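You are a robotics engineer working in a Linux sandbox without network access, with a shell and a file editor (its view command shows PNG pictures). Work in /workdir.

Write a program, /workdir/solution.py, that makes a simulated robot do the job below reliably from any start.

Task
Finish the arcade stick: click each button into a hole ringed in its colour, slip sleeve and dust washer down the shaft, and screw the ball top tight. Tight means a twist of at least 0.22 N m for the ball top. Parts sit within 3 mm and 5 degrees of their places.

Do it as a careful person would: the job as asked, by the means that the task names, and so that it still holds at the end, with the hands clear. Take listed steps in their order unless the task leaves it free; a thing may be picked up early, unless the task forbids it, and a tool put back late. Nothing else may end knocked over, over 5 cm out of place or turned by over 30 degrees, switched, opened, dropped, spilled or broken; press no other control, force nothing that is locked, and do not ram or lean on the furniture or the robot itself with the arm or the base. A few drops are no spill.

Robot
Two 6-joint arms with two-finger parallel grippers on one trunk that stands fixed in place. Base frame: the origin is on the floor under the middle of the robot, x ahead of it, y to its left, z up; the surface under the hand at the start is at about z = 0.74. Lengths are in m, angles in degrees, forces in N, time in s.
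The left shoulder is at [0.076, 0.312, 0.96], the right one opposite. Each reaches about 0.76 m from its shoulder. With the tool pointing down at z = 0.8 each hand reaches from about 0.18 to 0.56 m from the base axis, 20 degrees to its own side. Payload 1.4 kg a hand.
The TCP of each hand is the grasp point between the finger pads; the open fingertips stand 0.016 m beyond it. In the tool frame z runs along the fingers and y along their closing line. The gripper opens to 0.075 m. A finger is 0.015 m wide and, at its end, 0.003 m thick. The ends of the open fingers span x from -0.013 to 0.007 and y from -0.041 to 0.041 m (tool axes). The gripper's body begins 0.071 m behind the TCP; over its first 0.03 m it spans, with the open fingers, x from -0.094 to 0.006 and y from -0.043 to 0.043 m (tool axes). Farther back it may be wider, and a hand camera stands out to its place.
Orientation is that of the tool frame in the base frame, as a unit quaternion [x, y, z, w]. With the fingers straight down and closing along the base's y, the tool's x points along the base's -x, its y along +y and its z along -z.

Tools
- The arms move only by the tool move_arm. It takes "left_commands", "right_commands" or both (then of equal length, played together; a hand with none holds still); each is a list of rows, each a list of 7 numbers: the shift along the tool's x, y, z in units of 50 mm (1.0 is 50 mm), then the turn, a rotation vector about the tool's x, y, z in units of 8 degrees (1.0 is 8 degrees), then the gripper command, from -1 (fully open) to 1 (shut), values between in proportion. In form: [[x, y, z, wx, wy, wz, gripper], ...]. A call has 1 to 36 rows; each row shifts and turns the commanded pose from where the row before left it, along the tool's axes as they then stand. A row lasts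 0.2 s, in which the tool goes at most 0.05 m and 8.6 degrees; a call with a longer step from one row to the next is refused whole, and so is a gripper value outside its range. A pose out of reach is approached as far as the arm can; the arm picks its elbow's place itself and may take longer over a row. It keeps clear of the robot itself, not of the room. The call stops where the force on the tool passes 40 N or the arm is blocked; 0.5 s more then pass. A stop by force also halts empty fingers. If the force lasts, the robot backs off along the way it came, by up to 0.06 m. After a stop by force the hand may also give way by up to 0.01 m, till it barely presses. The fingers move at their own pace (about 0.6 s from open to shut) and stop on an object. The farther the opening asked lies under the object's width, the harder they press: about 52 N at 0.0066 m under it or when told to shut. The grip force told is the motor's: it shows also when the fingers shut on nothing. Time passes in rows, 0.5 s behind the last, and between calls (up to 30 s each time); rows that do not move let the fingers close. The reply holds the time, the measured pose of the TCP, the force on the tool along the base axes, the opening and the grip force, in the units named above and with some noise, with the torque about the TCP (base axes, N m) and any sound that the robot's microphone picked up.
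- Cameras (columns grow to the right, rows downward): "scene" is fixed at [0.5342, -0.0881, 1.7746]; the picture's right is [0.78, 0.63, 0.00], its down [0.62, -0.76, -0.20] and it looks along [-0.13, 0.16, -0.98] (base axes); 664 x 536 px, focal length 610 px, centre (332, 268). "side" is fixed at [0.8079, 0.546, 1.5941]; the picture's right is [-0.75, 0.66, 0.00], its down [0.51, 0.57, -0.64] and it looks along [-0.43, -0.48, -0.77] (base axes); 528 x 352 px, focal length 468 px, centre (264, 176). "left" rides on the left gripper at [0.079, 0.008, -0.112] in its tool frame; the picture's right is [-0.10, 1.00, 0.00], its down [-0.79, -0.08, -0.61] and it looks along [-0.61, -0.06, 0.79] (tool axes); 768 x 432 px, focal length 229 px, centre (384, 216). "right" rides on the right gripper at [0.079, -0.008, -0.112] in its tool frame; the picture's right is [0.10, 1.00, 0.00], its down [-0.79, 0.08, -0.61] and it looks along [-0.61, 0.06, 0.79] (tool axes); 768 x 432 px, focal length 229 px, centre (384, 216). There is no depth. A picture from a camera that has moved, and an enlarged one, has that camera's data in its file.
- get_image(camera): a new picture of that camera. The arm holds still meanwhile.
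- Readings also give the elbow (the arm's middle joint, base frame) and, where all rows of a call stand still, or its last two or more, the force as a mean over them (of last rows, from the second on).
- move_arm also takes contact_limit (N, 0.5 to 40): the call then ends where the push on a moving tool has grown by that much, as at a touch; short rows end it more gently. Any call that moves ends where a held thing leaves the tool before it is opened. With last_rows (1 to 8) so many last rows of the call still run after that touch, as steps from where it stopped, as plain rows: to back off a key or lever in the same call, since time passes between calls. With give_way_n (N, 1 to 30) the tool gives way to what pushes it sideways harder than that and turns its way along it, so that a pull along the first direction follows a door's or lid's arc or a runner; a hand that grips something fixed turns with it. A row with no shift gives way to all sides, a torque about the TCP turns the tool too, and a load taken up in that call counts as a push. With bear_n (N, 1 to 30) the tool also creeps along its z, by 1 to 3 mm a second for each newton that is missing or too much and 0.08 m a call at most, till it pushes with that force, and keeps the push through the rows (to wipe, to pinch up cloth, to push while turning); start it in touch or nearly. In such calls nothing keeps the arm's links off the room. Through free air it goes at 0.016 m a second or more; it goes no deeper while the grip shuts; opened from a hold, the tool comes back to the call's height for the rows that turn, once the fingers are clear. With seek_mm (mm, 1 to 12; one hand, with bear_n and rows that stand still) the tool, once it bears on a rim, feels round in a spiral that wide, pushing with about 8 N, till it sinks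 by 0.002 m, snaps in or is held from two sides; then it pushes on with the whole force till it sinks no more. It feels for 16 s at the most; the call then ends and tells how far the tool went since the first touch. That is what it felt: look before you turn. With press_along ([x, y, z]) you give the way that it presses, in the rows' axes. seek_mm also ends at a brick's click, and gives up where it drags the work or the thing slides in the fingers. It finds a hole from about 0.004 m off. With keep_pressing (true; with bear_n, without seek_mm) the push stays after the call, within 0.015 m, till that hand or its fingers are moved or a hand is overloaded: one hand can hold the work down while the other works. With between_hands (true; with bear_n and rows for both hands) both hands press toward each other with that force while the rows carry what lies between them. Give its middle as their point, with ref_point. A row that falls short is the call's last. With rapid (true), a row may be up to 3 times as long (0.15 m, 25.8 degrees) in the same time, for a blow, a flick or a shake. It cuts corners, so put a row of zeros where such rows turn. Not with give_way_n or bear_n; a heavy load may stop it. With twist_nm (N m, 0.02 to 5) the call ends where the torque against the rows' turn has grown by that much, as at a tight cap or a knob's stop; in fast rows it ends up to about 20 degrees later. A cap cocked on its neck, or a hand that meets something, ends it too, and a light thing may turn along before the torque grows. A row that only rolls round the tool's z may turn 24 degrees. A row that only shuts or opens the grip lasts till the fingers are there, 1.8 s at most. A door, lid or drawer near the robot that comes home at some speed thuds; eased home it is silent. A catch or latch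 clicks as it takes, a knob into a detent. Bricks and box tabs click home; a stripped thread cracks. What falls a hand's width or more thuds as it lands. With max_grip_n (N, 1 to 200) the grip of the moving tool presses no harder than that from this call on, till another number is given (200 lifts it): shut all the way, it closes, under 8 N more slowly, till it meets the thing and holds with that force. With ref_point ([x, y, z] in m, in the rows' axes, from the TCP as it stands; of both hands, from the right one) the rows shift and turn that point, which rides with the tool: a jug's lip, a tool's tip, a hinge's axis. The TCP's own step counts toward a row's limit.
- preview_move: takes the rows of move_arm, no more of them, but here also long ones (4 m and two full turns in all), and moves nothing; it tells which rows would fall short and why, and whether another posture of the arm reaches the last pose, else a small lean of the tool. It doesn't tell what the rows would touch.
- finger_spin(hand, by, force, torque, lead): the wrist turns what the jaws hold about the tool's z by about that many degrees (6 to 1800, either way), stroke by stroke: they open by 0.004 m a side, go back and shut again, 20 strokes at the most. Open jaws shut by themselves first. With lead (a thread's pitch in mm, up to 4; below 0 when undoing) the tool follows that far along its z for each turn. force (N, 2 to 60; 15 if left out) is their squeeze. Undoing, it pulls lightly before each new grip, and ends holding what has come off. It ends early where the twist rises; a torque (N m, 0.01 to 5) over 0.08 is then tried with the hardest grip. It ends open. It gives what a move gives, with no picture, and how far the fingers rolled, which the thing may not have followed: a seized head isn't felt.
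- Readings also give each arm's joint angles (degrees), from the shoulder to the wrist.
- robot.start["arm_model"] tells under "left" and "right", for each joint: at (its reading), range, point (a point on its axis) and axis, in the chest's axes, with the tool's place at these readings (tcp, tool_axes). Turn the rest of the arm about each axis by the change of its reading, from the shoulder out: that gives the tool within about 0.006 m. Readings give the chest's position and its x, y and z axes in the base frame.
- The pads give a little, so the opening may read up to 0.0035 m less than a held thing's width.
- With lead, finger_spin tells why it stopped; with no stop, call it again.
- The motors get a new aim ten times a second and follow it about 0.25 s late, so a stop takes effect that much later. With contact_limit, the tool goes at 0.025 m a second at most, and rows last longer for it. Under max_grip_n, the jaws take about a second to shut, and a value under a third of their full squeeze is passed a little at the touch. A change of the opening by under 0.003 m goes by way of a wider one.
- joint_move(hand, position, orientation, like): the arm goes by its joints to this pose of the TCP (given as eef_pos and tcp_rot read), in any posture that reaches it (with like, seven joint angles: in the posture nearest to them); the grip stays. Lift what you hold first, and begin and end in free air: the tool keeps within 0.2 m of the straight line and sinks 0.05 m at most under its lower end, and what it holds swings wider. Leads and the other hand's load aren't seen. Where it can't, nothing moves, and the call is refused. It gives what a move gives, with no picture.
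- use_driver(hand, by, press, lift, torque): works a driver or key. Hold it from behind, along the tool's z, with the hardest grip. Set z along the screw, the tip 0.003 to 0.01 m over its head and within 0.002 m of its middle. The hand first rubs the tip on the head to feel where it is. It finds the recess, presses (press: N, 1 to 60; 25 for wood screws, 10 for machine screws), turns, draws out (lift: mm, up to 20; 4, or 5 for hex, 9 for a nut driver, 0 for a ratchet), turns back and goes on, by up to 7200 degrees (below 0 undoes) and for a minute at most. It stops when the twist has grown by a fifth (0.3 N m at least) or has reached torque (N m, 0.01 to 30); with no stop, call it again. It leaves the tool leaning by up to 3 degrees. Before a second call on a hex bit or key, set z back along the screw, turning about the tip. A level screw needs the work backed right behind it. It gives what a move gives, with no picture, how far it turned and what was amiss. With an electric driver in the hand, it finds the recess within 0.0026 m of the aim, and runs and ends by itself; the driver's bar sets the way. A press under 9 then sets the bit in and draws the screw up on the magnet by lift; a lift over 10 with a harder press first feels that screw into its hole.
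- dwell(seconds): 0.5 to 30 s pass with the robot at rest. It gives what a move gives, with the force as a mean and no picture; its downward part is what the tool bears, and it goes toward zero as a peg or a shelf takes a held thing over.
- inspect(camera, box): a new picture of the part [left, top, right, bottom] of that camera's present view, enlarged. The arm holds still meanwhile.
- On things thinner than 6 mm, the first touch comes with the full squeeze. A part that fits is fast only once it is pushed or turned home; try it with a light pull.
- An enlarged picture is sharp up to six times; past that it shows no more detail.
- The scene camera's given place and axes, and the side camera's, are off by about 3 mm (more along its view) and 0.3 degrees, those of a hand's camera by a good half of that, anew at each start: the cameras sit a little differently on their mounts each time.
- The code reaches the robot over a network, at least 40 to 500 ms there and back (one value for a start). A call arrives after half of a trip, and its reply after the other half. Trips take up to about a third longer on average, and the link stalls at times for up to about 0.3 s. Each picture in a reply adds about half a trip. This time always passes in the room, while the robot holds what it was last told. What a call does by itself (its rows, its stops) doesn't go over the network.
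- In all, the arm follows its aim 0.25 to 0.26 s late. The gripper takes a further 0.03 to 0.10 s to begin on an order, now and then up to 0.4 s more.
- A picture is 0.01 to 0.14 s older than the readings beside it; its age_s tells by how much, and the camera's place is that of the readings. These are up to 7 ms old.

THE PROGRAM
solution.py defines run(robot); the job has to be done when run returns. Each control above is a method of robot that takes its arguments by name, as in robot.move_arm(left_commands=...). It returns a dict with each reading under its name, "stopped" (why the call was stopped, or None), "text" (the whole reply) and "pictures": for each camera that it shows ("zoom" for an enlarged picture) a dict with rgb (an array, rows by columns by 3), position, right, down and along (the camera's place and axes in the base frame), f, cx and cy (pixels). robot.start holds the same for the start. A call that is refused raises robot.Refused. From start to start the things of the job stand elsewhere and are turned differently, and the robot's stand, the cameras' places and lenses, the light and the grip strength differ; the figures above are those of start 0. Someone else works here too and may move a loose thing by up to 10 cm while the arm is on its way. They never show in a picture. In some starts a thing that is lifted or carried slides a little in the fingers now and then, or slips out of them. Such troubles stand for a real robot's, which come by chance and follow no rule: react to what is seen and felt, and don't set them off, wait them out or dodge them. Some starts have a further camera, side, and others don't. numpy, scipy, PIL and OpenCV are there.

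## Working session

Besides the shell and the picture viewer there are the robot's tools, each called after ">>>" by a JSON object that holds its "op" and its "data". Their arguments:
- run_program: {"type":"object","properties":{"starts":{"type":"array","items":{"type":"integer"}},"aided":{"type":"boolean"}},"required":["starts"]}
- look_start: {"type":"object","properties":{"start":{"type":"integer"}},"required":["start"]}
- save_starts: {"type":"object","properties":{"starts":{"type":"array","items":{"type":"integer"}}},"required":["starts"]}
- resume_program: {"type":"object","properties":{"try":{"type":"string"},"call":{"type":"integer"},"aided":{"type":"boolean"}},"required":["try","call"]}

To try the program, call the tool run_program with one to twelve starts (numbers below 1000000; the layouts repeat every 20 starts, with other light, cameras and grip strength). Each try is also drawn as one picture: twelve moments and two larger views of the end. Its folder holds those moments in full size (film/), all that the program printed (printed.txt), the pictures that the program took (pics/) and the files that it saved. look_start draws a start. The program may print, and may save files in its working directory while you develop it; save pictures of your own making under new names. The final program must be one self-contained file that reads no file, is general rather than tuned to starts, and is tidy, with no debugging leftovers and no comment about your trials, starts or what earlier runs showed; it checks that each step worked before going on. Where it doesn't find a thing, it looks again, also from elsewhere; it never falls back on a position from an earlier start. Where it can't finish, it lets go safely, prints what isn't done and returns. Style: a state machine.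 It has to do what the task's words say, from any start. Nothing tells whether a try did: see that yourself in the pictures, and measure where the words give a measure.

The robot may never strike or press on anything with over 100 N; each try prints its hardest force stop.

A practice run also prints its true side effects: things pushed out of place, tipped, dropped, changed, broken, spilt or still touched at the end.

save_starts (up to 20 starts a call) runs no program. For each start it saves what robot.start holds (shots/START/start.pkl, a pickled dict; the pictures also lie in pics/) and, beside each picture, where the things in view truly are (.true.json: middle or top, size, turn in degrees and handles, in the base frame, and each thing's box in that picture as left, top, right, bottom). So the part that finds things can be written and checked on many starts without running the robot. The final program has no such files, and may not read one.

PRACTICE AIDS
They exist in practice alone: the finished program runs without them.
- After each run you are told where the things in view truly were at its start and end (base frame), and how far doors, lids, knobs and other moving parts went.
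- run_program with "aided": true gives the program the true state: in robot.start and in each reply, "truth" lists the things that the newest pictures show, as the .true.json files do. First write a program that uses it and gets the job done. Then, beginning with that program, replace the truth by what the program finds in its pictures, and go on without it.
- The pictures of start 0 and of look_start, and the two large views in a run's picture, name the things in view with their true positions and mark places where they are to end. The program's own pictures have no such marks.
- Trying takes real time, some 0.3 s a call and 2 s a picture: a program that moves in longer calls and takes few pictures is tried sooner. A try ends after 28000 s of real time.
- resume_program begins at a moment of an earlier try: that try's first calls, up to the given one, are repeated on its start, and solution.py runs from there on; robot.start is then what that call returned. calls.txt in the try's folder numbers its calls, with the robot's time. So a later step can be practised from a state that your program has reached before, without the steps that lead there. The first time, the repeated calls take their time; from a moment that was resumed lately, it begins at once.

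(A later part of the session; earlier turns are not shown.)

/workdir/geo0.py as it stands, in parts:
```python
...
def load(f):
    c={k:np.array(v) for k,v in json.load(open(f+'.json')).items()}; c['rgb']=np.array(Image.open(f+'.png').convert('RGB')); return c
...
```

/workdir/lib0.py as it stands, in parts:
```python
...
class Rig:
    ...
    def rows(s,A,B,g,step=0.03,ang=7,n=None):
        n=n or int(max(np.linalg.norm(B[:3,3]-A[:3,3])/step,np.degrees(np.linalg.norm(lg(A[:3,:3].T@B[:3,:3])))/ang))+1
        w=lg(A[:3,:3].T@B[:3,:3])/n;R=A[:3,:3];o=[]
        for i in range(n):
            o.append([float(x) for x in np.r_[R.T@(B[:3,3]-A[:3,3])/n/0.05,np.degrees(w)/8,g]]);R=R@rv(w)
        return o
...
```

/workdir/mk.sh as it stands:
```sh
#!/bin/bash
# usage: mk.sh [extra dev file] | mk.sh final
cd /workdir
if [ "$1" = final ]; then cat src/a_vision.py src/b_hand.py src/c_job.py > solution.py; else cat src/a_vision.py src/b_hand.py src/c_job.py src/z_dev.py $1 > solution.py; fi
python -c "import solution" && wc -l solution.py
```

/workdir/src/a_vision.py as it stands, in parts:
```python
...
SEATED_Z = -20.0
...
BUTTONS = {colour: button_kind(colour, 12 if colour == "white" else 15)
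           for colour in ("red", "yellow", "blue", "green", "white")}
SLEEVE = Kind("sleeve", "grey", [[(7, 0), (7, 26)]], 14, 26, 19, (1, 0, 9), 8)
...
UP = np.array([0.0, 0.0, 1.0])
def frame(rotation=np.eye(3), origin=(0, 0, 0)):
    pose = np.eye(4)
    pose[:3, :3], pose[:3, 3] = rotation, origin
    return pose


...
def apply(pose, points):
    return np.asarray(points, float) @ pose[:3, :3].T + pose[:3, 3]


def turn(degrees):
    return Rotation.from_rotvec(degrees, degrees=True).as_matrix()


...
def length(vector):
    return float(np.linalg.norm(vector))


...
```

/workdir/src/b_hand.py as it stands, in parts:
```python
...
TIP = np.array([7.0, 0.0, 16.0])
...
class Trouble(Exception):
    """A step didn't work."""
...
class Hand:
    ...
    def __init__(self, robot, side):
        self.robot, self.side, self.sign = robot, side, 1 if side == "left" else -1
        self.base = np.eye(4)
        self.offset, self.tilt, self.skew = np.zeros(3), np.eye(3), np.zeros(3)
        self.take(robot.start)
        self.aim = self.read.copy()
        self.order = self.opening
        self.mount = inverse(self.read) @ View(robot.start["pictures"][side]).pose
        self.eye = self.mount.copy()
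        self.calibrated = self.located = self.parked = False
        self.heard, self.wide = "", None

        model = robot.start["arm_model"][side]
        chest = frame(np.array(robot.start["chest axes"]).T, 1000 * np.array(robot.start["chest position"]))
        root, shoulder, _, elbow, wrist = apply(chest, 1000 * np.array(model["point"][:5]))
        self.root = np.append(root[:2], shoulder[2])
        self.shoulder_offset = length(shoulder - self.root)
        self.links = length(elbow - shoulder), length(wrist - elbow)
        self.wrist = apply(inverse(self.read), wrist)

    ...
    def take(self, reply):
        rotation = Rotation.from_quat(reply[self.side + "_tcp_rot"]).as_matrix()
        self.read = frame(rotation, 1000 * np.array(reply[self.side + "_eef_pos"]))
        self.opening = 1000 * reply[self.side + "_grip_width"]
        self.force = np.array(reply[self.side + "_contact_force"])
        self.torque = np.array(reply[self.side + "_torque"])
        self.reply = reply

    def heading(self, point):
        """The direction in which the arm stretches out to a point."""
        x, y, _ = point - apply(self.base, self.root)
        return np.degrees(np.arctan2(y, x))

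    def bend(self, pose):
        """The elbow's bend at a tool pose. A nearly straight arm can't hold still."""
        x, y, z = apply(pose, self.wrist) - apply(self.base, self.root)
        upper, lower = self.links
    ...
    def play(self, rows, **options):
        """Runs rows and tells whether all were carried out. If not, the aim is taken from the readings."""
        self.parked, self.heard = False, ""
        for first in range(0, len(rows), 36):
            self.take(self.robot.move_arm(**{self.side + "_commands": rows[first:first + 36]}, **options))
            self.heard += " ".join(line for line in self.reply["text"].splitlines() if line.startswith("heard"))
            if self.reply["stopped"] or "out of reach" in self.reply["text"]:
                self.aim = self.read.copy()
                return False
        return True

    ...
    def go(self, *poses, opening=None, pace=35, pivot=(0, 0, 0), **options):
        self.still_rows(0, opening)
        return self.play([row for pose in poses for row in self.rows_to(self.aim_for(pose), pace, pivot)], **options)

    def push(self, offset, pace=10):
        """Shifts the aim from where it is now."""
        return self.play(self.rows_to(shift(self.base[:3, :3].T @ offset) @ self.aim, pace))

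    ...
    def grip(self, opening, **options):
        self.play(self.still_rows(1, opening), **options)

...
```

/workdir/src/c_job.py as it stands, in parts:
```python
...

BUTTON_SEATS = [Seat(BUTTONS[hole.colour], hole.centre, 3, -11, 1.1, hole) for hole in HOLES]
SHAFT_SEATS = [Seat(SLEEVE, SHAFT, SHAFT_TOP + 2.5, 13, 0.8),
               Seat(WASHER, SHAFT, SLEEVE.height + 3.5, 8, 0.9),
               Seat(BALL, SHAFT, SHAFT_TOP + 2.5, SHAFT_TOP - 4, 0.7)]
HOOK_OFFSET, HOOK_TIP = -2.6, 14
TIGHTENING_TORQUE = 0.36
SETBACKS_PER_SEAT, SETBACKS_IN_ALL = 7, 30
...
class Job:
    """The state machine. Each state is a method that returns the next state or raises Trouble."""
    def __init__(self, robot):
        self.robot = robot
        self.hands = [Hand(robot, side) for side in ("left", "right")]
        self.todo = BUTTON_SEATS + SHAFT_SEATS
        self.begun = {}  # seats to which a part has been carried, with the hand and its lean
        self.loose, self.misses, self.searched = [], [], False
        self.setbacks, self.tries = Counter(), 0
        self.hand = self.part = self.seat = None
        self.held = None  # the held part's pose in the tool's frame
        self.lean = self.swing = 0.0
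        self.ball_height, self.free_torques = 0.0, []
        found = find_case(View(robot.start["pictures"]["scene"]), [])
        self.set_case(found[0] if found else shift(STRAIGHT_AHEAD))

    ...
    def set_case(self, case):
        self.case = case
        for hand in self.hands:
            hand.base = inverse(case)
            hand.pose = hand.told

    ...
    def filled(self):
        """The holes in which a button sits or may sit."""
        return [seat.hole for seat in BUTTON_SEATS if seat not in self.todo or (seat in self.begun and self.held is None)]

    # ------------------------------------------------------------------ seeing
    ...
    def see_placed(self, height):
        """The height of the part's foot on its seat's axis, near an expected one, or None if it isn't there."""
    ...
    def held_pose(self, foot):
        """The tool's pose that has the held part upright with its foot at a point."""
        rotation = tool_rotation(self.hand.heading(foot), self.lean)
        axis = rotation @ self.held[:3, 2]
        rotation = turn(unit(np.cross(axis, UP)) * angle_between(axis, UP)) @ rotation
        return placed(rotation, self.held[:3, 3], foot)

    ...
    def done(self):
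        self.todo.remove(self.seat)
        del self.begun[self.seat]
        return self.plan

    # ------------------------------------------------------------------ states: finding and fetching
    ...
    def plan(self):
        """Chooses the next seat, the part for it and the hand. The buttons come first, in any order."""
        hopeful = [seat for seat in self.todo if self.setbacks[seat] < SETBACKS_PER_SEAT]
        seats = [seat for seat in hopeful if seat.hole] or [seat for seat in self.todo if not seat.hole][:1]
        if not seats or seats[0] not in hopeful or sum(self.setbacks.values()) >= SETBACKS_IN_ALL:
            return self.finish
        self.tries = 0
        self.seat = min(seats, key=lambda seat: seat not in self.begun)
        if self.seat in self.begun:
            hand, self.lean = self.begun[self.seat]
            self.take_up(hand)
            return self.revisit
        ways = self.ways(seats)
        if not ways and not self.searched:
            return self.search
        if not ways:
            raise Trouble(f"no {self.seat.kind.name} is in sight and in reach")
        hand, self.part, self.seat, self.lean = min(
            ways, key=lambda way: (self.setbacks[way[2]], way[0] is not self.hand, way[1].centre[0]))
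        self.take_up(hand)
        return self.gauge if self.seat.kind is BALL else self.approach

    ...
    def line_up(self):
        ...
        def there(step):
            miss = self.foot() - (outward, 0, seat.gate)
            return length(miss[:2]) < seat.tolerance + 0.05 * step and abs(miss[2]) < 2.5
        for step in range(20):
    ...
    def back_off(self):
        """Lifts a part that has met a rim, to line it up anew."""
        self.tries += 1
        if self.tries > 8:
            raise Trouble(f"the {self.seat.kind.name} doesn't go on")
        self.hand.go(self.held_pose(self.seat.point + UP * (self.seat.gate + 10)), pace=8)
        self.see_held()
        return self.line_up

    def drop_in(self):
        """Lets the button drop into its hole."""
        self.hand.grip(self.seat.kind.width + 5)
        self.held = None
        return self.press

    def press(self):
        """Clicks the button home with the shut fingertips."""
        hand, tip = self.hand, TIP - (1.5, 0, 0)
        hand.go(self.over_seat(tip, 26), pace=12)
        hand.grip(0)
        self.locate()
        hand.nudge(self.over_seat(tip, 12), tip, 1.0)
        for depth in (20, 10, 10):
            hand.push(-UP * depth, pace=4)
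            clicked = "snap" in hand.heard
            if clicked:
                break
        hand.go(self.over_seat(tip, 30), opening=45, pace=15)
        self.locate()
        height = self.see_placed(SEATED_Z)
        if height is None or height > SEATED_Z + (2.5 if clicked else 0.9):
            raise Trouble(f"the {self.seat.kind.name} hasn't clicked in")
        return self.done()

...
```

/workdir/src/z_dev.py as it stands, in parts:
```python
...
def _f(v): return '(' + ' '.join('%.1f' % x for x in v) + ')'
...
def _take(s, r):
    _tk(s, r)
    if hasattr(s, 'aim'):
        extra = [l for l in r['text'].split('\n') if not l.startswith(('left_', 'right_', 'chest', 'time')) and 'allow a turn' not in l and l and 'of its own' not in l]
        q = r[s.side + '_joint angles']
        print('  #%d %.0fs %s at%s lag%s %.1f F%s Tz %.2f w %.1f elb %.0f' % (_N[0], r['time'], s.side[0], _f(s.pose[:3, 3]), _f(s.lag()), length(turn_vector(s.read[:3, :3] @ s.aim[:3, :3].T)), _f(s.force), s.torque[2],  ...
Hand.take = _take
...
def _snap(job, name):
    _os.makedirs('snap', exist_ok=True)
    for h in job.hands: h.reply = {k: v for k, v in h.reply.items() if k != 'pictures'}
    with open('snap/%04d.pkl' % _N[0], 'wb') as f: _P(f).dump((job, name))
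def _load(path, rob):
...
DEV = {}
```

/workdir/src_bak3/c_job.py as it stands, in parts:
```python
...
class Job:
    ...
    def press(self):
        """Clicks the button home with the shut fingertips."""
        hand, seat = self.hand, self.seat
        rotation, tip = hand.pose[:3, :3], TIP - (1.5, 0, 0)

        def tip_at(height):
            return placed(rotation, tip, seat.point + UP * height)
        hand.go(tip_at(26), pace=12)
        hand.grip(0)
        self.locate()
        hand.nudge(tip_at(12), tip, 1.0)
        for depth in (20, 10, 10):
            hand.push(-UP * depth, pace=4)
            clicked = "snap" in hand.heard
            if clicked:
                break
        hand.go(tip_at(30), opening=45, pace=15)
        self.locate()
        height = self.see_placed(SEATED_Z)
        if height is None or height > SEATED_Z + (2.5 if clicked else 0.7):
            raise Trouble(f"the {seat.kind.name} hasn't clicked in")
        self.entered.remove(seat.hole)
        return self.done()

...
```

```bash
cd /workdir && awk '/== #[0-9]+ carry white/{f=1} /== #393/{f=0} f' runs/017_start52/printed.txt | cut -c1-150 | sed 's/ Tz [-0-9.]* w / w /; s/ button right//' | head -130
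```

```text
== #288 carry white (66.0 -92.0) lean 34 swing 0 tries 0
  #289 229s r at(61.1 -95.3 48.2) lag(-0.0 -0.7 3.6) 0.3 F(1.0 0.9 0.4) w 25.5 elb 67  
    #290 fit white button 0.86 tool(1.3 0.1 10.2) ax(-31.6 -0.5) moved(0.8 0.2 -0.5)
== #290 line_up white (66.0 -92.0) lean 34 swing 0 tries 0
    #291 pnp 256 0.84 jump(1.2 -4.3 -1.8) 1.1 FOOT(0.9 -4.9 15.8)(-0.5 0.2)
  #292 230s r at(60.4 -96.1 40.3) lag(-1.1 -1.7 1.8) 0.4 F(-1.0 -1.4 -0.3) w 25.5 elb 67  
    #293 pnp 252 0.82 jump(0.1 -0.4 0.2) 0.2 FOOT(-0.8 -2.5 10.1)(-0.2 0.6)
  #294 231s r at(62.7 -93.3 34.6) lag(0.4 -0.7 2.3) 0.2 F(-2.4 -1.1 0.4) w 25.5 elb 67  
    #295 pnp 248 0.81 jump(0.5 -0.8 -0.1) 0.1 FOOT(1.8 0.7 3.8)(-0.8 0.4)
  #296 232s r at(62.0 -95.1 33.3) lag(0.4 -0.8 1.8) 0.5 F(-2.6 -0.9 0.8) w 25.5 elb 66  
    #297 pnp 248 0.82 jump(-0.6 1.1 -0.1) 0.1 FOOT(-0.1 0.7 2.8)(-0.2 0.5)
    #298 fit white button 0.87 tool(1.4 0.1 10.1) ax(-31.7 -0.5) moved(0.1 -0.0 -0.1)
== #298 insert white (66.0 -92.0) lean 34 swing 0 tries 0
  #299 234s r at(61.7 -93.8 28.4) lag(0.5 -0.0 4.4) 0.6 F(-0.5 -1.7 1.0) w 25.5 elb 66  
    #300 pnp 235 0.81 jump(-0.1 0.1 0.1) 0.0 FOOT(0.2 0.5 -1.9)(-0.1 0.6)
  #301 235s r at(61.4 -93.9 24.9) lag(0.5 0.3 10.0) 0.6 F(0.3 -1.1 1.6) w 25.5 elb 67  
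    #302 pnp 233 0.81 jump(0.5 -0.9 1.4) 0.1 FOOT(0.1 0.1 -5.1)(-0.2 0.6)
== #302 back_off white (66.0 -92.0) lean 34 swing 0 tries 0
  #303 236s r at(61.9 -97.0 36.6) lag(-0.2 -2.8 -7.1) 0.8 F(6.9 3.5 -0.4) w 25.5 elb 65  
    #304 fit white button 0.85 tool(1.4 0.1 10.1) ax(-31.7 -0.5) moved(-0.0 0.0 -0.0)
== #304 line_up white (66.0 -92.0) lean 34 swing 0 tries 1
    #305 pnp 251 0.82 jump(-1.2 1.8 -2.1) 0.2 FOOT(-1.8 0.4 4.3)(0.5 0.7)
  #306 237s r at(60.7 -93.5 35.0) lag(-1.6 -0.4 -5.3) 0.8 F(-1.7 -1.4 0.6) w 25.5 elb 66  
    #307 pnp 253 0.82 jump(-0.4 1.0 0.4) 0.1 FOOT(-1.3 2.1 4.3)(0.1 0.1)
  #308 238s r at(61.3 -94.3 34.8) lag(-1.8 -0.4 -4.7) 0.8 F(-1.3 0.1 0.3) w 25.5 elb 67  
    #309 pnp 251 0.83 jump(0.3 -0.0 -0.1) 0.1 FOOT(-0.4 0.4 4.4)(0.1 0.0)
    #310 fit white button 0.87 tool(1.4 0.1 10.1) ax(-31.7 -0.5) moved(-0.0 -0.0 0.0)
== #310 insert white (66.0 -92.0) lean 34 swing 0 tries 1
  #311 239s r at(64.8 -93.4 35.4) lag(1.0 1.0 3.4) 0.4 F(0.4 0.8 1.0) w 25.5 elb 67  
    #312 pnp 242 0.81 jump(-0.1 0.1 0.2) 0.1 FOOT(3.7 1.5 5.4)(-0.8 -0.5)
  #313 240s r at(64.7 -93.5 30.3) lag(4.3 2.1 8.0) 1.1 F(1.3 1.1 3.0) w 25.5 elb 67  
    #314 pnp 241 0.80 jump(0.1 -0.2 -0.0) 0.1 FOOT(3.3 1.2 0.0)(-0.7 -0.5)
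== #314 back_off white (66.0 -92.0) lean 34 swing 0 tries 1
  #315 242s r at(61.1 -95.2 37.2) lag(-1.0 -1.1 -6.5) 0.7 F(-1.1 -0.9 -1.6) w 25.5 elb 65  
    #316 fit white button 0.87 tool(1.4 0.1 10.1) ax(-31.7 -0.5) moved(-0.0 -0.0 0.0)
== #316 line_up white (66.0 -92.0) lean 34 swing 0 tries 2
    #317 pnp 251 0.82 jump(0.0 -0.4 -0.3) 0.1 FOOT(-0.8 -1.0 6.4)(0.7 0.2)
  #318 243s r at(61.8 -94.6 38.0) lag(-1.1 -1.0 -2.3) 0.5 F(-1.8 -2.0 -0.9) w 25.5 elb 65  
    #319 pnp 253 0.82 jump(0.5 -0.6 0.4) 0.0 FOOT(0.2 -0.5 8.3)(0.5 0.2)
  #320 244s r at(63.7 -93.9 39.2) lag(0.6 -0.1 3.2) 0.1 F(-0.6 -0.3 0.5) w 25.5 elb 65  
    #321 pnp 248 0.82 jump(-0.0 -0.4 0.3) 0.1 FOOT(2.1 0.5 9.1)(0.1 -0.1)
  #322 245s r at(62.4 -94.7 33.3) lag(1.2 -0.1 2.4) 0.2 F(4.6 3.2 -0.2) w 25.5 elb 66  
    #323 pnp 236 0.81 jump(-0.3 0.2 -0.9) 0.1 FOOT(0.5 -0.3 1.6)(0.3 -0.0)
    #324 fit white button 0.84 tool(1.4 0.1 10.1) ax(-31.7 -0.5) moved(0.0 0.0 -0.0)
== #324 insert white (66.0 -92.0) lean 34 swing 0 tries 2
  #325 246s r at(62.2 -94.4 28.3) lag(0.9 -0.0 5.8) 0.1 F(-1.3 -0.6 0.6) w 25.5 elb 67  
    #326 pnp 235 0.81 jump(0.4 -0.2 0.7) 0.1 FOOT(0.9 -0.1 -1.4)(0.1 -0.1)
  #327 247s r at(61.7 -94.1 17.8) lag(0.9 0.4 4.3) 0.2 F(-0.7 0.1 2.3) w 25.5 elb 68  
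    #328 pnp 227 0.81 jump(0.3 -0.7 -0.0) 0.1 FOOT(0.2 -0.0 -12.5)(0.2 -0.1)
== #328 drop_in white (66.0 -92.0) lean 34 swing 0 tries 2
  #329 248s r at(63.2 -94.5 18.0) lag(2.1 0.7 4.5) 0.3 F(0.3 -0.3 1.1) w 33.0 elb 68  
== #329 press white (66.0 -92.0) lean 34 swing 0 tries 2
  #330 249s r at(61.0 -95.8 36.8) lag(-1.1 -1.7 -5.5) 0.8 F(0.1 1.4 -1.0) w 33.0 elb 66  
  #331 250s r at(61.3 -95.9 37.6) lag(-0.8 -1.9 -4.7) 0.8 F(-0.9 -0.5 -0.4) w 0.0 elb 66  
    #332 pnp 238 0.82 jump(-0.1 0.6 -0.8) 0.1
  #333 251s r at(62.5 -94.2 31.8) lag(-0.2 -1.4 -0.9) 0.7 F(0.1 1.0 0.1) w 0.0 elb 68  
  #334 253s r at(66.2 -92.1 25.1) lag(3.5 0.7 12.4) 0.9 F(-1.8 -0.3 2.1) w 0.0 elb 69  
  #335 254s r at(70.3 -89.5 22.9) lag(7.6 3.3 20.2) 2.1 F(0.4 0.0 2.5) w 0.0 elb 70  
  #336 256s r at(72.4 -88.8 19.6) lag(9.7 4.0 26.9) 2.8 F(-2.4 -0.5 5.5) w 0.0 elb 70  ['heard: snap']
  #337 257s r at(60.8 -95.6 39.0) lag(-1.3 -1.5 -7.3) 0.7 F(0.2 -0.1 -0.2) w 45.4 elb 66  
    #338 pnp 232 0.81 jump(-0.4 0.4 -0.0) 0.0
    #339 fit white button 0.92 tool(15.8 -0.3 34.4) ax(-31.4 -0.1) moved(0.2 -0.1 -0.2)
    placed -20.0 -> -20.125554136942725
== #339 plan white (66.0 -92.0) lean 34 swing 0 tries 2
== #339 approach white (66.0 -48.0) lean 37 swing 0 tries 0
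  #340 259s r at(56.3 -190.9 20.3) lag(0.7 0.6 4.2) 0.4 F(-0.9 -0.3 1.0) w 41.2 elb 91  
    #341 pnp 152 0.82 jump(-0.7 2.2 1.4) 0.6
    #342 fit white button 0.98 tool(27.7 -3.2 41.3) ax(-34.2 0.2) moved(0.7 -0.6 -0.8)
== #342 grasp white (66.0 -48.0) lean 37 swing 0 tries 0
  #343 261s r at(54.0 -191.5 -20.3) lag(0.6 1.5 3.4) 0.3 F(-0.1 -0.7 0.7) w 41.2 elb 94  
    #344 fit white button 0.85 tool(0.8 -1.9 10.1) ax(-34.1 0.3) moved(-0.2 -0.6 0.3)
  #345 263s r at(54.2 -191.6 -21.2) lag(0.8 1.3 2.5) 0.4 F(1.3 -0.1 0.6) w 26.0 elb 95  
== #345 carry white (66.0 -48.0) lean 37 swing 0 tries 0
  #346 265s r at(59.5 -53.0 43.6) lag(-1.5 -1.8 0.8) 0.5 F(-2.9 -2.0 0.5) w 26.0 elb 63  
    #347 fit white button 0.91 tool(0.3 0.1 9.3) ax(-34.2 0.3) moved(0.6 0.1 -0.1)
== #347 line_up white (66.0 -48.0) lean 37 swing 0 tries 0
    #348 pnp 216 0.80 jump(2.0 -3.9 -2.1) 1.1 FOOT(0.9 -6.0 13.4)(-0.7 0.7)
  #349 267s r at(61.6 -53.3 39.6) lag(-0.9 -3.3 1.1) 0.4 F(-4.9 -3.9 -0.6) w 26.0 elb 63  
    #350 pnp 221 0.80 jump(0.4 -0.5 0.3) 0.1 FOOT(1.2 -2.5 11.4)(-0.6 0.2)
  #351 268s r at(61.7 -50.8 36.2) lag(-0.1 -2.4 4.9) 0.4 F(1.0 1.0 0.0) w 26.0 elb 63  
    #352 pnp 220 0.79 jump(0.1 0.1 -0.2) 0.0 FOOT(1.2 0.7 7.2)(-0.8 0.0)
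  #353 269s r at(60.4 -51.4 28.9) lag(-0.7 -2.5 1.5) 0.6 F(3.0 2.2 -0.1) w 26.0 elb 63  
    #354 pnp 216 0.80 jump(-0.3 -0.1 -0.3) 0.1 FOOT(-0.9 -0.4 -0.4)(0.1 0.4)
  #355 270s r at(61.1 -50.8 30.8) lag(-0.6 -2.2 0.7) 0.3 F(-6.1 -4.4 -0.2) w 26.0 elb 62  
    #356 pnp 218 0.79 jump(0.1 0.1 0.6) 0.1 FOOT(0.4 0.9 2.5)(0.1 0.2)
    #357 fit white button 0.91 tool(0.3 0.1 9.3) ax(-34.2 0.3) moved(-0.0 -0.0 -0.0)
== #357 insert white (66.0 -48.0) lean 37 swing 0 tries 0
  #358 271s r at(62.1 -50.7 27.6) lag(0.8 -1.3 4.4) 0.4 F(-3.8 -3.0 2.2) w 26.0 elb 62  
    #359 pnp 210 0.77 jump(-0.2 0.4 -0.0) 0.1 FOOT(0.7 1.1 -1.2)(-0.1 0.1)
  #360 272s r at(61.7 -50.8 26.2) lag(1.2 -0.7 12.8) 0.6 F(-0.2 -1.2 4.8) w 26.0 elb 63  
    #361 pnp 212 0.78 jump(-0.1 -0.2 0.4) 0.1 FOOT(0.6 0.5 -2.3)(-0.4 0.0)
== #361 back_off white (66.0 -48.0) lean 37 swing 0 tries 0
  #362 274s r at(60.9 -52.4 37.0) lag(-0.7 -1.5 -5.1) 0.6 F(3.7 3.1 -1.0) w 26.0 elb 61  
    #363 fit white button 0.90 tool(0.4 0.1 9.1) ax(-34.2 0.3) moved(0.1 -0.0 -0.1)
== #363 line_up white (66.0 -48.0) lean 37 swing 0 tries 1
    #364 pnp 220 0.79 jump(-0.7 0.9 -1.1) 0.1 FOOT(-1.2 -0.5 6.7)(0.5 0.5)
  #365 275s r at(60.7 -51.6 35.7) lag(-1.2 -2.1 -2.0) 0.6 F(-1.5 -0.5 0.6) w 26.0 elb 61  
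    #366 pnp 221 0.80 jump(-0.0 0.3 0.6) 0.1 FOOT(-0.7 -0.2 7.6)(0.4 0.4)
  #367 276s r at(61.6 -50.2 36.3) lag(-1.0 -1.1 2.2) 0.3 F(-2.7 -2.1 -0.1) w 26.0 elb 61  
    #368 pnp 221 0.79 jump(0.2 -0.3 0.2) 0.1 FOOT(0.7 0.8 7.9)(0.1 0.2)
  #369 276s r at(62.3 -49.6 33.8) lag(0.2 0.5 3.9) 0.3 F(2.6 2.0 0.5) w 26.0 elb 61  
    #370 pnp 221 0.79 jump(0.3 -0.6 -0.4) 0.1 FOOT(1.6 1.4 4.3)(-0.2 0.0)
  #371 277s r at(61.0 -52.6 27.4) lag(-0.0 -0.7 -0.8) 0.3 F(4.0 2.2 0.0) w 26.0 elb 62  
    #372 pnp 216 0.79 jump(-0.7 0.8 -0.5) 0.1 FOOT(-1.0 -0.3 -2.1)(0.2 0.3)
  #373 278s r at(60.3 -51.7 29.3) lag(-1.0 -0.8 -3.1) 0.6 F(-1.6 -1.3 0.5) w 26.0 elb 62  
    #374 pnp 210 0.79 jump(0.1 0.4 0.5) 0.1 FOOT(-0.9 -0.2 0.8)(0.4 0.4)
    #375 fit white button 0.91 tool(0.3 0.1 9.3) ax(-34.2 0.3) moved(-0.1 0.0 0.1)
== #375 insert white (66.0 -48.0) lean 37 swing 0 tries 1
  #376 279s r at(63.2 -50.3 30.1) lag(1.0 0.1 4.7) 0.4 F(1.6 2.2 0.9) w 26.0 elb 62  
    #377 pnp 226 0.80 jump(-0.2 0.1 0.5) 0.1 FOOT(2.1 1.6 2.0)(-0.3 -0.0)
  #378 280s r at(64.2 -48.4 28.3) lag(4.2 3.4 12.4) 1.5 F(-1.0 -0.5 2.8) w 26.0 elb 64  
    #379 pnp 214 0.77 jump(0.3 -0.1 0.1) 0.1 FOOT(4.4 3.0 0.0)(-1.4 -0.7)
== #379 back_off white (66.0 -48.0) lean 37 swing 0 tries 1
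  #380 282s r at(60.3 -52.1 36.5) lag(-1.3 -1.2 -5.6) 0.7 F(-5.0 -3.2 -0.3) w 26.0 elb 61  
    #381 fit white button 0.90 tool(0.4 0.1 9.1) ax(-34.1 0.3) moved(0.1 -0.0 -0.2)
== #381 line_up white (66.0 -48.0) lean 37 swing 0 tries 2
    #382 pnp 218 0.79 jump(-0.2 -0.1 -0.7) 0.2 FOOT(-1.1 -0.4 8.3)(0.4 0.4)
  #383 283s r at(62.2 -50.8 37.8) lag(-0.2 -0.1 1.2) 0.3 F(0.3 1.3 -0.5) w 26.0 elb 61  
    #384 pnp 223 0.80 jump(-0.1 0.2 0.2) 0.1 FOOT(0.8 0.8 9.3)(0.0 0.1)
  #385 284s r at(60.3 -50.9 31.9) lag(-1.3 0.2 0.8) 0.3 F(2.1 -0.4 0.5) w 26.0 elb 62  
    #386 pnp 213 0.78 jump(0.1 -0.5 -0.3) 0.0 FOOT(-0.8 -0.2 3.1)(0.2 0.2)
    #387 fit white button 0.92 tool(0.4 0.1 9.1) ax(-34.1 0.3) moved(0.0 -0.0 -0.0)
== #387 insert white (66.0 -48.0) lean 37 swing 0 tries 2
  #388 285s r at(62.4 -51.3 27.9) lag(-0.2 0.1 4.6) 0.4 F(1.8 2.6 0.3) w 26.0 elb 62  
    #389 pnp 208 0.77 jump(-0.1 0.3 0.4) 0.0 FOOT(0.9 0.8 -0.5)(-0.3 -0.0)
  #390 286s r at(62.0 -51.0 26.3) lag(0.6 0.9 12.5) 0.4 F(-0.4 -0.9 4.3) w 26.0 elb 63  
    #391 pnp 212 0.79 jump(-0.2 -0.0 0.5) 0.0 FOOT(0.6 0.5 -1.9)(-0.3 -0.1)
== #391 back_off white (66.0 -48.0) lean 37 swing 0 tries 2
  #392 288s r at(58.3 -52.6 33.2) lag(-3.5 -1.8 -8.9) 0.9 F(0.6 0.2 -1.7) w 26.0 elb 62  
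    #393 fit white button 0.92 tool(0.4 0.1 9.1) ax(-34.1 0.3) moved(-0.0 -0.0 0.0)
```

```bash
cd /workdir && cp -r src src_bak4 && python - <<'E'
def sub(p,pairs):
    s=open(p).read()
    for a,b in pairs:
        assert s.count(a)==1,(a,s.count(a))
        s=s.replace(a,b)
    open(p,'w').write(s)
sub('src/b_hand.py',[
('''        self.offset, self.tilt, self.skew = np.zeros(3), np.eye(3), np.zeros(3)
''','''        self.offset, self.tilt, self.skew = np.zeros(3), np.eye(3), np.zeros(3)
        self.sounds = set()
'''),
('''        self.heard, self.wide = "", None
''','''        self.wide = None
'''),
('''        self.force = np.array(reply[self.side + "_contact_force"])
        self.torque = np.array(reply[self.side + "_torque"])
        self.reply = reply
''','''        self.torque = np.array(reply[self.side + "_torque"])
        for line in reply["text"].splitlines():
            if line.startswith("heard"):
                self.sounds.update(line.replace(",", " ").split()[1:])

    def heard(self, sound):
        """Whether there has been such a sound since this was last asked."""
        there = sound in self.sounds
        self.sounds.discard(sound)
        return there
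'''),
('''        self.parked, self.heard = False, ""
        for first in range(0, len(rows), 36):
            self.take(self.robot.move_arm(**{self.side + "_commands": rows[first:first + 36]}, **options))
            self.heard += " ".join(line for line in self.reply["text"].splitlines() if line.startswith("heard"))
            if self.reply["stopped"] or "out of reach" in self.reply["text"]:
''','''        self.parked = False
        for first in range(0, len(rows), 36):
            reply = self.robot.move_arm(**{self.side + "_commands": rows[first:first + 36]}, **options)
            self.take(reply)
            if reply["stopped"] or "out of reach" in reply["text"]:
'''),
])
sub('src/c_job.py',[
('hole.centre, 3, -11, 1.1, hole)','hole.centre, 3, -8, 1.1, hole)'),
('''        self.begun = {}  # seats to which a part has been carried, with the hand and its lean
''','''        self.begun = {}  # seats to which a part has been carried, done or not, with the hand and its lean
'''),
('''        return [seat.hole for seat in BUTTON_SEATS if seat not in self.todo or (seat in self.begun and self.held is None)]
''','''        return [seat.hole for seat in self.begun if seat.hole and (seat is not self.seat or self.held is None)]
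'''),
('''        self.todo.remove(self.seat)
        del self.begun[self.seat]
        return self.plan
''','''        """Ticks the seat off. After a pop the buttons round it may have come unclicked, and are to do again."""
        if self.hand.heard("pop"):
            self.todo[:0] = [seat for seat in self.begun if seat.hole and seat not in self.todo
                             and length(seat.point - self.seat.point) < NEIGHBOURHOOD]
        self.todo.remove(self.seat)
        return self.plan
'''),
('''HOOK_OFFSET, HOOK_TIP = -2.6, 14
''','''NEIGHBOURHOOD = 65
HOOK_OFFSET, HOOK_TIP = -2.6, 14
'''),
('''seat.tolerance + 0.05 * step and abs(miss[2]) < 2.5''','''seat.tolerance + 0.05 * step and -5 < miss[2] < 2.5'''),
('''        """Lifts a part that has met a rim, to line it up anew."""''','''        """Lifts a part that has met a rim and comes down on the seat anew, with the joints' friction as before."""'''),
('''        self.hand.go(self.held_pose(self.seat.point + UP * (self.seat.gate + 10)), pace=8)
''','''        self.hand.go(*(self.held_pose(self.seat.point + UP * (self.seat.gate + room)) for room in (26, 11)), pace=8)
'''),
('''        """Lets the button drop into its hole."""
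        self.hand.grip(self.seat.kind.width + 5)
''','''        """Lets the button drop into its hole. Opened wider or lower, the fingers would wedge between its neighbours."""
        self.hand.grip(self.seat.kind.width + 3.5)
'''),
('''        """Clicks the button home with the shut fingertips."""
        hand, tip = self.hand, TIP - (1.5, 0, 0)
''','''        """Clicks the button home with the shut fingertips, which slide on it the more they lean."""
        hand, tip = self.hand, TIP - (1 + self.lean / 12, 0, 0)
'''),
('''            hand.push(-UP * depth, pace=4)
            clicked = "snap" in hand.heard
''','''            hand.push((*(self.seat.point - apply(hand.pose, tip))[:2], -depth), pace=4)
            clicked = hand.heard("snap")
'''),
('(2.5 if clicked else 0.9)','(2.5 if clicked else 0.7)'),
])
sub('src/z_dev.py',[("_f(s.force), s.torque[2]","_f(r[s.side + '_contact_force']), s.torque[2]"),
("    for h in job.hands: h.reply = {k: v for k, v in h.reply.items() if k != 'pictures'}\n","")])
E
./mk.sh; python - <<'E'
import pickle
d=pickle.load(open('/workdir/shots/0/start.pkl','rb')); print(list(d)); print(d['text'][:300])
E
grep -h -o "\['[^]]*\]" runs/01[57]*/printed.txt | sed 's/[0-9.]\+/N/g' | sort | uniq -c | sort -rn | head -12 | cut -c1-260
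```

```text
1554 solution.py
['stopped', 'text', 'time', 'left_eef_pos', 'left_tcp_rot', 'left_contact_force', 'left_torque', 'left_grip_width', 'left_finger_force', 'left_joint angles', 'left_elbow', 'right_eef_pos', 'right_tcp_rot', 'right_contact_force', 'right_torque', 'right_grip_width', 'right_finger_force', 'right_joint angles', 'right_elbow', 'chest position', 'chest axes', 'pictures', 'arm_model']
time: 0.0
left_eef_pos: [0.2453, 0.4817, 0.9819]
left_tcp_rot: [-0.003, 1.0, 0.008, 0.0]
left_contact_force: [0.4, 0.3, 0.6]
left_torque: [-0.01, 0.02, 0.0]
left_grip_width: 0.0751
left_finger_force: 0.0
left_joint angles: [-38.0, 3.9, 0.0, 100.1, 75.4, 90.7, -37.7]
left_elbow: [0.0894, 0.3244, 1.22
    240 ['heard: snap']
     24 ['stopped in row N (left hand): the torque grew by the amount asked; the commanded pose is now the measured one']
      7 ['stopped in row N (left hand): the held thing left the tool; the commanded pose is now the measured one']
      1 ['heard: pop, pop']
```

```bash
cd /workdir && sed -n 255,264p runs/017_start55/calls.txt; ls runs/017_start55/snap | tr '\n' ' ' | cut -c1-500; cat > src/x6.py <<'E'
def _hook(job):
    for h in job.hands:
        del h.heard; h.sounds = set()
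    job.hand.sounds = {'pop'}
    for s in BUTTON_SEATS:
        if s not in job.todo: job.begun[s] = (job.hand, 14)
    job.todo = [job.seat]
DEV.update(resume=('017_start55', 261), hook=_hook)
E
./mk.sh src/x6.py
```

```text
255 233.5 s get_image
256 233.8 s inspect
257 235.1 s move_arm
258 235.2 s get_image
259 236.3 s move_arm
260 236.5 s get_image
261 237.6 s move_arm
262 238.9 s move_arm
263 239.9 s move_arm
264 240.1 s get_image
0000.pkl 0006.pkl 0014.pkl 0017.pkl 0020.pkl 0022.pkl 0028.pkl 0032.pkl 0033.pkl 0041.pkl 0044.pkl 0053.pkl 0055.pkl 0063.pkl 0067.pkl 0068.pkl 0077.pkl 0080.pkl 0085.pkl 0087.pkl 0095.pkl 0099.pkl 0100.pkl 0109.pkl 0118.pkl 0121.pkl 0124.pkl 0126.pkl 0134.pkl 0138.pkl 0139.pkl 0147.pkl 0150.pkl 0153.pkl 0155.pkl 0165.pkl 0169.pkl 0170.pkl 0178.pkl 0181.pkl 0184.pkl 0186.pkl 0194.pkl 0198.pkl 0199.pkl 0207.pkl 0210.pkl 0213.pkl 0215.pkl 0223.pkl 0227.pkl 0228.pkl 0236.pkl 0239.pkl 0248.pkl 0250.
1562 solution.py
```

>>> {"op": "resume_program", "data": {"try": "017_start55", "call": 261}}

```text
start 55: the program ran to its end; ended at 307 s after 71 calls; force stops 0; side effects: none; picture: runs/018_start55/film.png
truly, at the start (base frame, m): arcade stick case middle [0.484, -0.049, 0.79], turned -85.0 degrees; shaft sleeve middle [0.544, 0.162, 0.761], turned 95.0 degrees; dust washer middle [0.527, 0.21, 0.76], turned 95.0 degrees; red arcade button middle [0.499, -0.239, 0.762], turned 95.0 degrees; green arcade button middle [0.401, 0.134, 0.762], turned 95.0 degrees; yellow arcade button middle [0.44, -0.308, 0.762], turned 95.0 degrees; blue arcade button middle [0.46, 0.204, 0.762], turned 95.0 degrees; blue arcade button middle [0.435, -0.244, 0.762], turned 95.0 degrees; red arcade button middle [0.396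, 0.198, 0.762], turned 95.0 degrees; green arcade button middle [0.465, 0.14, 0.762], turned 95.0 degrees; yellow arcade button middle [0.504, -0.302, 0.762], turned 95.0 degrees; white arcade button middle [0.56, -0.233, 0.762], turned 95.0 degrees; white arcade button middle [0.566, -0.297, 0.762], turned 95.0 degrees; ball top middle [0.516, 0.129, 0.764], turned 95.0 degrees; orange block middle [0.48, 0.727, 0.77], turned -90.0 degrees; frame bar middle [0.57, 0.619, 0.749], turned -180.0 degrees
truly, at the end (base frame, m): arcade stick case middle [0.484, -0.049, 0.79], turned -85.0 degrees; shaft sleeve middle [0.544, 0.162, 0.761], turned 95.0 degrees; dust washer middle [0.528, 0.21, 0.76], turned 95.0 degrees; red arcade button middle [0.462, -0.119, 0.792], turned 111.0 degrees; green arcade button middle [0.506, -0.156, 0.792], turned 62.0 degrees; yellow arcade button middle [0.46, -0.16, 0.792], turned 106.0 degrees; blue arcade button middle [0.459, -0.079, 0.792], turned 66.0 degrees; blue arcade button middle [0.508, -0.115, 0.792], turned 108.0 degrees; red arcade button middle [0.487, -0.037, 0.792], turned 72.0 degrees; green arcade button middle [0.441, -0.041, 0.792], turned 75.0 degrees; yellow arcade button middle [0.505, -0.075, 0.792], turned 122.0 degrees; white arcade button middle [0.561, -0.233, 0.762], turned 95.0 degrees; white arcade button middle [0.566, -0.297, 0.762], turned 95.0 degrees; ball top middle [0.517, 0.129, 0.764], turned 95.0 degrees
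```

```bash
cd /workdir && grep -v "^$" runs/018_start55/printed.txt | grep -E "^==|heard|placed|Setback|finished|Not done|END|Trace" | cut -c1-170
```

```text
== #261 press red button right (-28.0 -68.0) lean 10 swing 0 tries 0
  #266 243s r at(-24.5 -66.3 24.1) lag(2.4 1.4 13.2) 0.7 F(1.9 0.9 5.7) Tz 0.01 w 0.0 elb 78  ['heard: snap']
    placed -20.0 -> -21.95747345422376
== #269 plan red button right (-28.0 -68.0) lean 10 swing 0 tries 0
== #269 revisit yellow button right (18.0 -28.0) lean 14 swing 0 tries 0
    placed -20.0 -> -19.923895298495523
== #272 press yellow button right (18.0 -28.0) lean 14 swing 0 tries 0
    placed -20.0 -> -20.165573326578738
== #282 plan yellow button right (18.0 -28.0) lean 14 swing 0 tries 0
== #282 revisit blue button right (18.0 -68.0) lean 14 swing 0 tries 0
    placed -20.0 -> -20.02435294008285
== #285 press blue button right (18.0 -68.0) lean 14 swing 0 tries 0
    placed -20.0 -> -20.51413243581635
== #295 plan blue button right (18.0 -68.0) lean 14 swing 0 tries 0
== #295 revisit green button right (12.0 -108.0) lean 14 swing 0 tries 0
    placed -20.0 -> -20.00106555819582
== #298 press green button right (12.0 -108.0) lean 14 swing 0 tries 0
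    placed -20.0 -> -20.712759386672815
== #308 plan green button right (12.0 -108.0) lean 14 swing 0 tries 0
== #308 revisit blue button right (-28.0 -28.0) lean 14 swing 0 tries 0
    placed -20.0 -> -18.963025503330158
== #311 press blue button right (-28.0 -28.0) lean 14 swing 0 tries 0
  #316 291s r at(-27.4 -27.3 24.1) lag(-0.5 -1.5 17.6) 0.4 F(0.1 -1.0 6.1) Tz -0.02 w 0.1 elb 80  ['heard: snap']
    placed -20.0 -> -20.04663050509859
== #319 plan blue button right (-28.0 -28.0) lean 14 swing 0 tries 0
== #319 revisit yellow button right (-34.0 -108.0) lean 14 swing 0 tries 0
    placed -20.0 -> -20.690137597651045
== #322 press yellow button right (-34.0 -108.0) lean 14 swing 0 tries 0
  #327 301s r at(-31.3 -107.2 24.9) lag(0.6 1.0 18.2) 0.5 F(0.2 0.7 8.4) Tz -0.03 w 0.0 elb 91  ['heard: snap']
    placed -20.0 -> -20.06250771084538
== #330 plan yellow button right (-34.0 -108.0) lean 14 swing 0 tries 0
== #330 finish yellow button right (-34.0 -108.0) lean 14 swing 0 tries 0
== #332 report yellow button right (-34.0 -108.0) lean 14 swing 0 tries 0
The arcade stick is finished.
END calls 332 wall 80
```

```bash
cd /workdir && cat > sub.py <<'E'
def sub(p,pairs):
    s=open(p).read()
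    for a,b in pairs:
        assert s.count(a)==1,(a,s.count(a))
        s=s.replace(a,b)
    open(p,'w').write(s)
E
python - <<'E'
from sub import sub
sub('src/c_job.py',[
('NEIGHBOURHOOD = 65\n',''),
('''        """Ticks the seat off. After a pop the buttons round it may have come unclicked, and are to do again."""
        if self.hand.heard("pop"):
            self.todo[:0] = [seat for seat in self.begun if seat.hole and seat not in self.todo
                             and length(seat.point - self.seat.point) < NEIGHBOURHOOD]
''',''),
('''        hopeful = [seat for seat in self.todo if''','''        if [hand for hand in self.hands if hand.heard("pop")]:
            self.todo = BUTTON_SEATS + [seat for seat in self.todo if not seat.hole]
            raise Trouble("a button has popped up, so all have to be pressed again")
        hopeful = [seat for seat in self.todo if'''),
('''        self.loose, self.misses, self.searched = [], [], False
''','''        self.pressed = set()
        self.loose, self.misses, self.searched = [], [], False
'''),
('''        height = self.see_placed(SEATED_Z)
        if height is None or height > SEATED_Z + (2.5 if clicked else 0.7):
''','''        height, again = self.see_placed(SEATED_Z), self.seat in self.pressed
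        self.pressed.add(self.seat)
        if not (clicked or again) or height is None or height > SEATED_Z + (2.5 if clicked else 0.7):
'''),
])
E
cat > src/x7.py <<'E'
# injected faults: blind fixed cameras for two kinds, one forced Trouble per kind while holding, one after letting go, wrong case pose
_keep = [BUTTON_SEATS[0], BUTTON_SEATS[8]]
def _init(j):
    j.todo = _keep + SHAFT_SEATS
DEV['init'] = _init
_col = Job.collect
def _collect(s, views):
    _col(s, views)
    if views[0][0].cam in ('scene', 'side') and not s.begun:
        s.loose = [p for p in s.loose if p.kind not in (SLEEVE, BUTTONS['white'])]
Job.collect = _collect
_once = set()
def _fault(name, pred=lambda s: True, after=False):
    fn = getattr(Job, name)
    def st(s):
        key = (name, s.seat.kind.name)
        if key not in _once and pred(s):
            _once.add(key)
            if after: fn(s)
            raise Trouble('INJECTED')
        return fn(s)
    st.__name__ = name
    setattr(Job, name, st)
_fault('line_up', after=True)
_fault('drop_in', lambda s: s.seat is _keep[0], after=True)
_fault('screw', lambda s: s.tries == 3)
_sv = Job.survey
def _survey(s):
    r = _sv(s)
    if 'case' not in _once:
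        _once.add('case'); s.set_case(s.case @ frame(turn(UP * 6), (-25, 45, 0)))
    return r
_survey.__name__ = 'survey'
Job.survey = _survey
E
./mk.sh src/x7.py
```

```text
1588 solution.py
```

>>> {"op": "run_program", "data": {"starts": [52,58,62]}}

```text
start 52: the program ran to its end; ended at 418 s after 457 calls; force stops 0; side effects: none; picture: runs/019_start52/film.png
truly, at the start (base frame, m): arcade stick case middle [0.486, 0.09, 0.79], turned -87.0 degrees; shaft sleeve middle [0.551, 0.3, 0.761], turned 93.0 degrees; dust washer middle [0.536, 0.348, 0.76], turned 93.0 degrees; red arcade button middle [0.495, -0.099, 0.762], turned 93.0 degrees; green arcade button middle [0.408, 0.276, 0.762], turned 93.0 degrees; yellow arcade button middle [0.435, -0.167, 0.762], turned 93.0 degrees; blue arcade button middle [0.468, 0.344, 0.762], turned 93.0 degrees; blue arcade button middle [0.431, -0.103, 0.762], turned 93.0 degrees; red arcade button middle [0.405, 0.34, 0.762], turned 93.0 degrees; green arcade button middle [0.472, 0.28, 0.762], turned 93.0 degrees; yellow arcade button middle [0.499, -0.163, 0.762], turned 93.0 degrees; white arcade button middle [0.557, -0.096, 0.762], turned 93.0 degrees; white arcade button middle [0.561, -0.16, 0.762], turned 93.0 degrees; ball top middle [0.523, 0.268, 0.764], turned 93.0 degrees
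truly, at the end (base frame, m): arcade stick case middle [0.486, 0.09, 0.79], turned -87.0 degrees; shaft sleeve middle [0.557, 0.303, 0.765], turned 95.0 degrees; dust washer middle [0.536, 0.348, 0.76], turned 93.0 degrees; red arcade button middle [0.495, -0.099, 0.762], turned 93.0 degrees; green arcade button middle [0.408, 0.276, 0.762], turned 93.0 degrees; yellow arcade button middle [0.435, -0.167, 0.762], turned 93.0 degrees; blue arcade button middle [0.469, 0.344, 0.762], turned 93.0 degrees; blue arcade button middle [0.431, -0.103, 0.762], turned 93.0 degrees; red arcade button middle [0.489, 0.103, 0.792], turned 61.0 degrees; green arcade button middle [0.472, 0.28, 0.762], turned 93.0 degrees; yellow arcade button middle [0.499, -0.163, 0.762], turned 93.0 degrees; white arcade button middle [0.554, -0.151, 0.762], turned 94.0 degrees; white arcade button middle [0.557, 0.05, 0.806], turned 105.0 degrees; ball top middle [0.523, 0.268, 0.764], turned 93.0 degrees

start 58: the program ran to its end; ended at 230 s after 274 calls; force stops 0; side effects: none; picture: runs/019_start58/film.png
truly, at the start (base frame, m): arcade stick case middle [0.369, -0.021, 0.79], turned -89.0 degrees; shaft sleeve middle [0.443, 0.186, 0.761], turned 91.0 degrees; dust washer middle [0.43, 0.235, 0.76], turned 91.0 degrees; red arcade button middle [0.37, -0.211, 0.762], turned 91.0 degrees; green arcade button middle [0.299, 0.168, 0.762], turned 91.0 degrees; yellow arcade button middle [0.307, -0.276, 0.762], turned 91.0 degrees; blue arcade button middle [0.362, 0.233, 0.762], turned 91.0 degrees; blue arcade button middle [0.306, -0.212, 0.762], turned 91.0 degrees; red arcade button middle [0.298, 0.232, 0.762], turned 91.0 degrees; green arcade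 button middle [0.363, 0.169, 0.762], turned 91.0 degrees; yellow arcade button middle [0.371, -0.275, 0.762], turned 91.0 degrees; white arcade button middle [0.432, -0.21, 0.762], turned 91.0 degrees; white arcade button middle [0.433, -0.274, 0.762], turned 91.0 degrees; ball top middle [0.414, 0.155, 0.764], turned 91.0 degrees; kit board middle [0.369, -0.021, 0.751], turned -89.0 degrees; red t-shirt middle [0.627, 0.453, 0.809], its own corners (two of the hem, then the upper outer ends) [[0.785, 0.494, 0.798], [0.783, 0.403, 0.8], [0.68, 0.352, 0.809], [0.684, 0.552, 0.808]], the middle of its top edge [0.807, 0.449, 0.785], 28% lying open
truly, at the end (base frame, m): arcade stick case middle [0.369, -0.021, 0.79], turned -89.0 degrees; shaft sleeve middle [0.449, 0.183, 0.765], turned 59.0 degrees; dust washer middle [0.43, 0.235, 0.76], turned 91.0 degrees; red arcade button middle [0.373, -0.008, 0.792], turned 120.0 degrees; green arcade button middle [0.299, 0.168, 0.762], turned 91.0 degrees; yellow arcade button middle [0.307, -0.276, 0.762], turned 91.0 degrees; blue arcade button middle [0.362, 0.233, 0.762], turned 91.0 degrees; blue arcade button middle [0.306, -0.212, 0.762], turned 91.0 degrees; red arcade button middle [0.298, 0.232, 0.762], turned 91.0 degrees; green arcade button middle [0.363, 0.169, 0.762], turned 91.0 degrees; yellow arcade button middle [0.371, -0.275, 0.762], turned 91.0 degrees; white arcade button middle [0.432, -0.209, 0.762], turned 91.0 degrees; white arcade button middle [0.436, -0.067, 0.792], turned 119.0 degrees; ball top middle [0.414, 0.155, 0.764], turned 91.0 degrees; red t-shirt middle [0.627, 0.453, 0.809], its own corners (two of the hem, then the upper outer ends) [[0.785, 0.494, 0.798], [0.783, 0.403,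 0.8], [0.68, 0.352, 0.809], [0.684, 0.552, 0.808]], the middle of its top edge [0.807, 0.449, 0.785], 28% lying open; teal t-shirt middle [0.627, 0.453, 0.789], its own corners (two of the hem, then the upper outer ends) [[0.785, 0.494, 0.786], [0.783, 0.403, 0.787], [0.68, 0.352, 0.788], [0.684, 0.552, 0.788]], the middle of its top edge [0.81, 0.449, 0.781], 29% lying open

start 62: the program ran to its end; ended at 707 s after 516 calls; force stops 0; side effects: none; picture: runs/019_start62/film.png
truly, at the start (base frame, m): arcade stick case middle [0.481, -0.025, 0.79], turned -88.0 degrees; shaft sleeve middle [0.551, 0.183, 0.761], turned 92.0 degrees; dust washer middle [0.537, 0.232, 0.76], turned 92.0 degrees; red arcade button middle [0.487, -0.215, 0.762], turned 92.0 degrees; green arcade button middle [0.408, 0.163, 0.762], turned 92.0 degrees; yellow arcade button middle [0.426, -0.281, 0.762], turned 92.0 degrees; blue arcade button middle [0.469, 0.229, 0.762], turned 92.0 degrees; blue arcade button middle [0.423, -0.217, 0.762], turned 92.0 degrees; red arcade button middle [0.405, 0.226, 0.762], turned 92.0 degrees; green arcade button middle [0.472, 0.165, 0.762], turned 92.0 degrees; yellow arcade button middle [0.49, -0.279, 0.762], turned 92.0 degrees; white arcade button middle [0.549, -0.212, 0.762], turned 92.0 degrees; white arcade button middle [0.552, -0.276, 0.762], turned 92.0 degrees; ball top middle [0.522, 0.152, 0.764], turned 92.0 degrees
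truly, at the end (base frame, m): arcade stick case middle [0.481, -0.024, 0.79], turned -88.0 degrees; shaft sleeve middle [0.473, 0.061, 0.811], turned 39.0 degrees; dust washer middle [0.473, 0.061, 0.799], turned 71.0 degrees; red arcade button middle [0.487, -0.214, 0.762], turned 92.0 degrees; green arcade button middle [0.408, 0.163, 0.762], turned 92.0 degrees; yellow arcade button middle [0.426, -0.281, 0.762], turned 92.0 degrees; blue arcade button middle [0.469, 0.23, 0.762], turned 92.0 degrees; blue arcade button middle [0.423, -0.217, 0.762], turned 92.0 degrees; red arcade button middle [0.485, -0.012, 0.792], turned 65.0 degrees; green arcade button middle [0.472, 0.166, 0.762], turned 92.0 degrees; yellow arcade button middle [0.49, -0.278, 0.762], turned 92.0 degrees; white arcade button middle [0.548, -0.212, 0.762], turned 93.0 degrees; white arcade button middle [0.549, -0.069, 0.792], turned 115.0 degrees; ball top middle [0.472, 0.061, 0.84], turned 173.0 degrees
```

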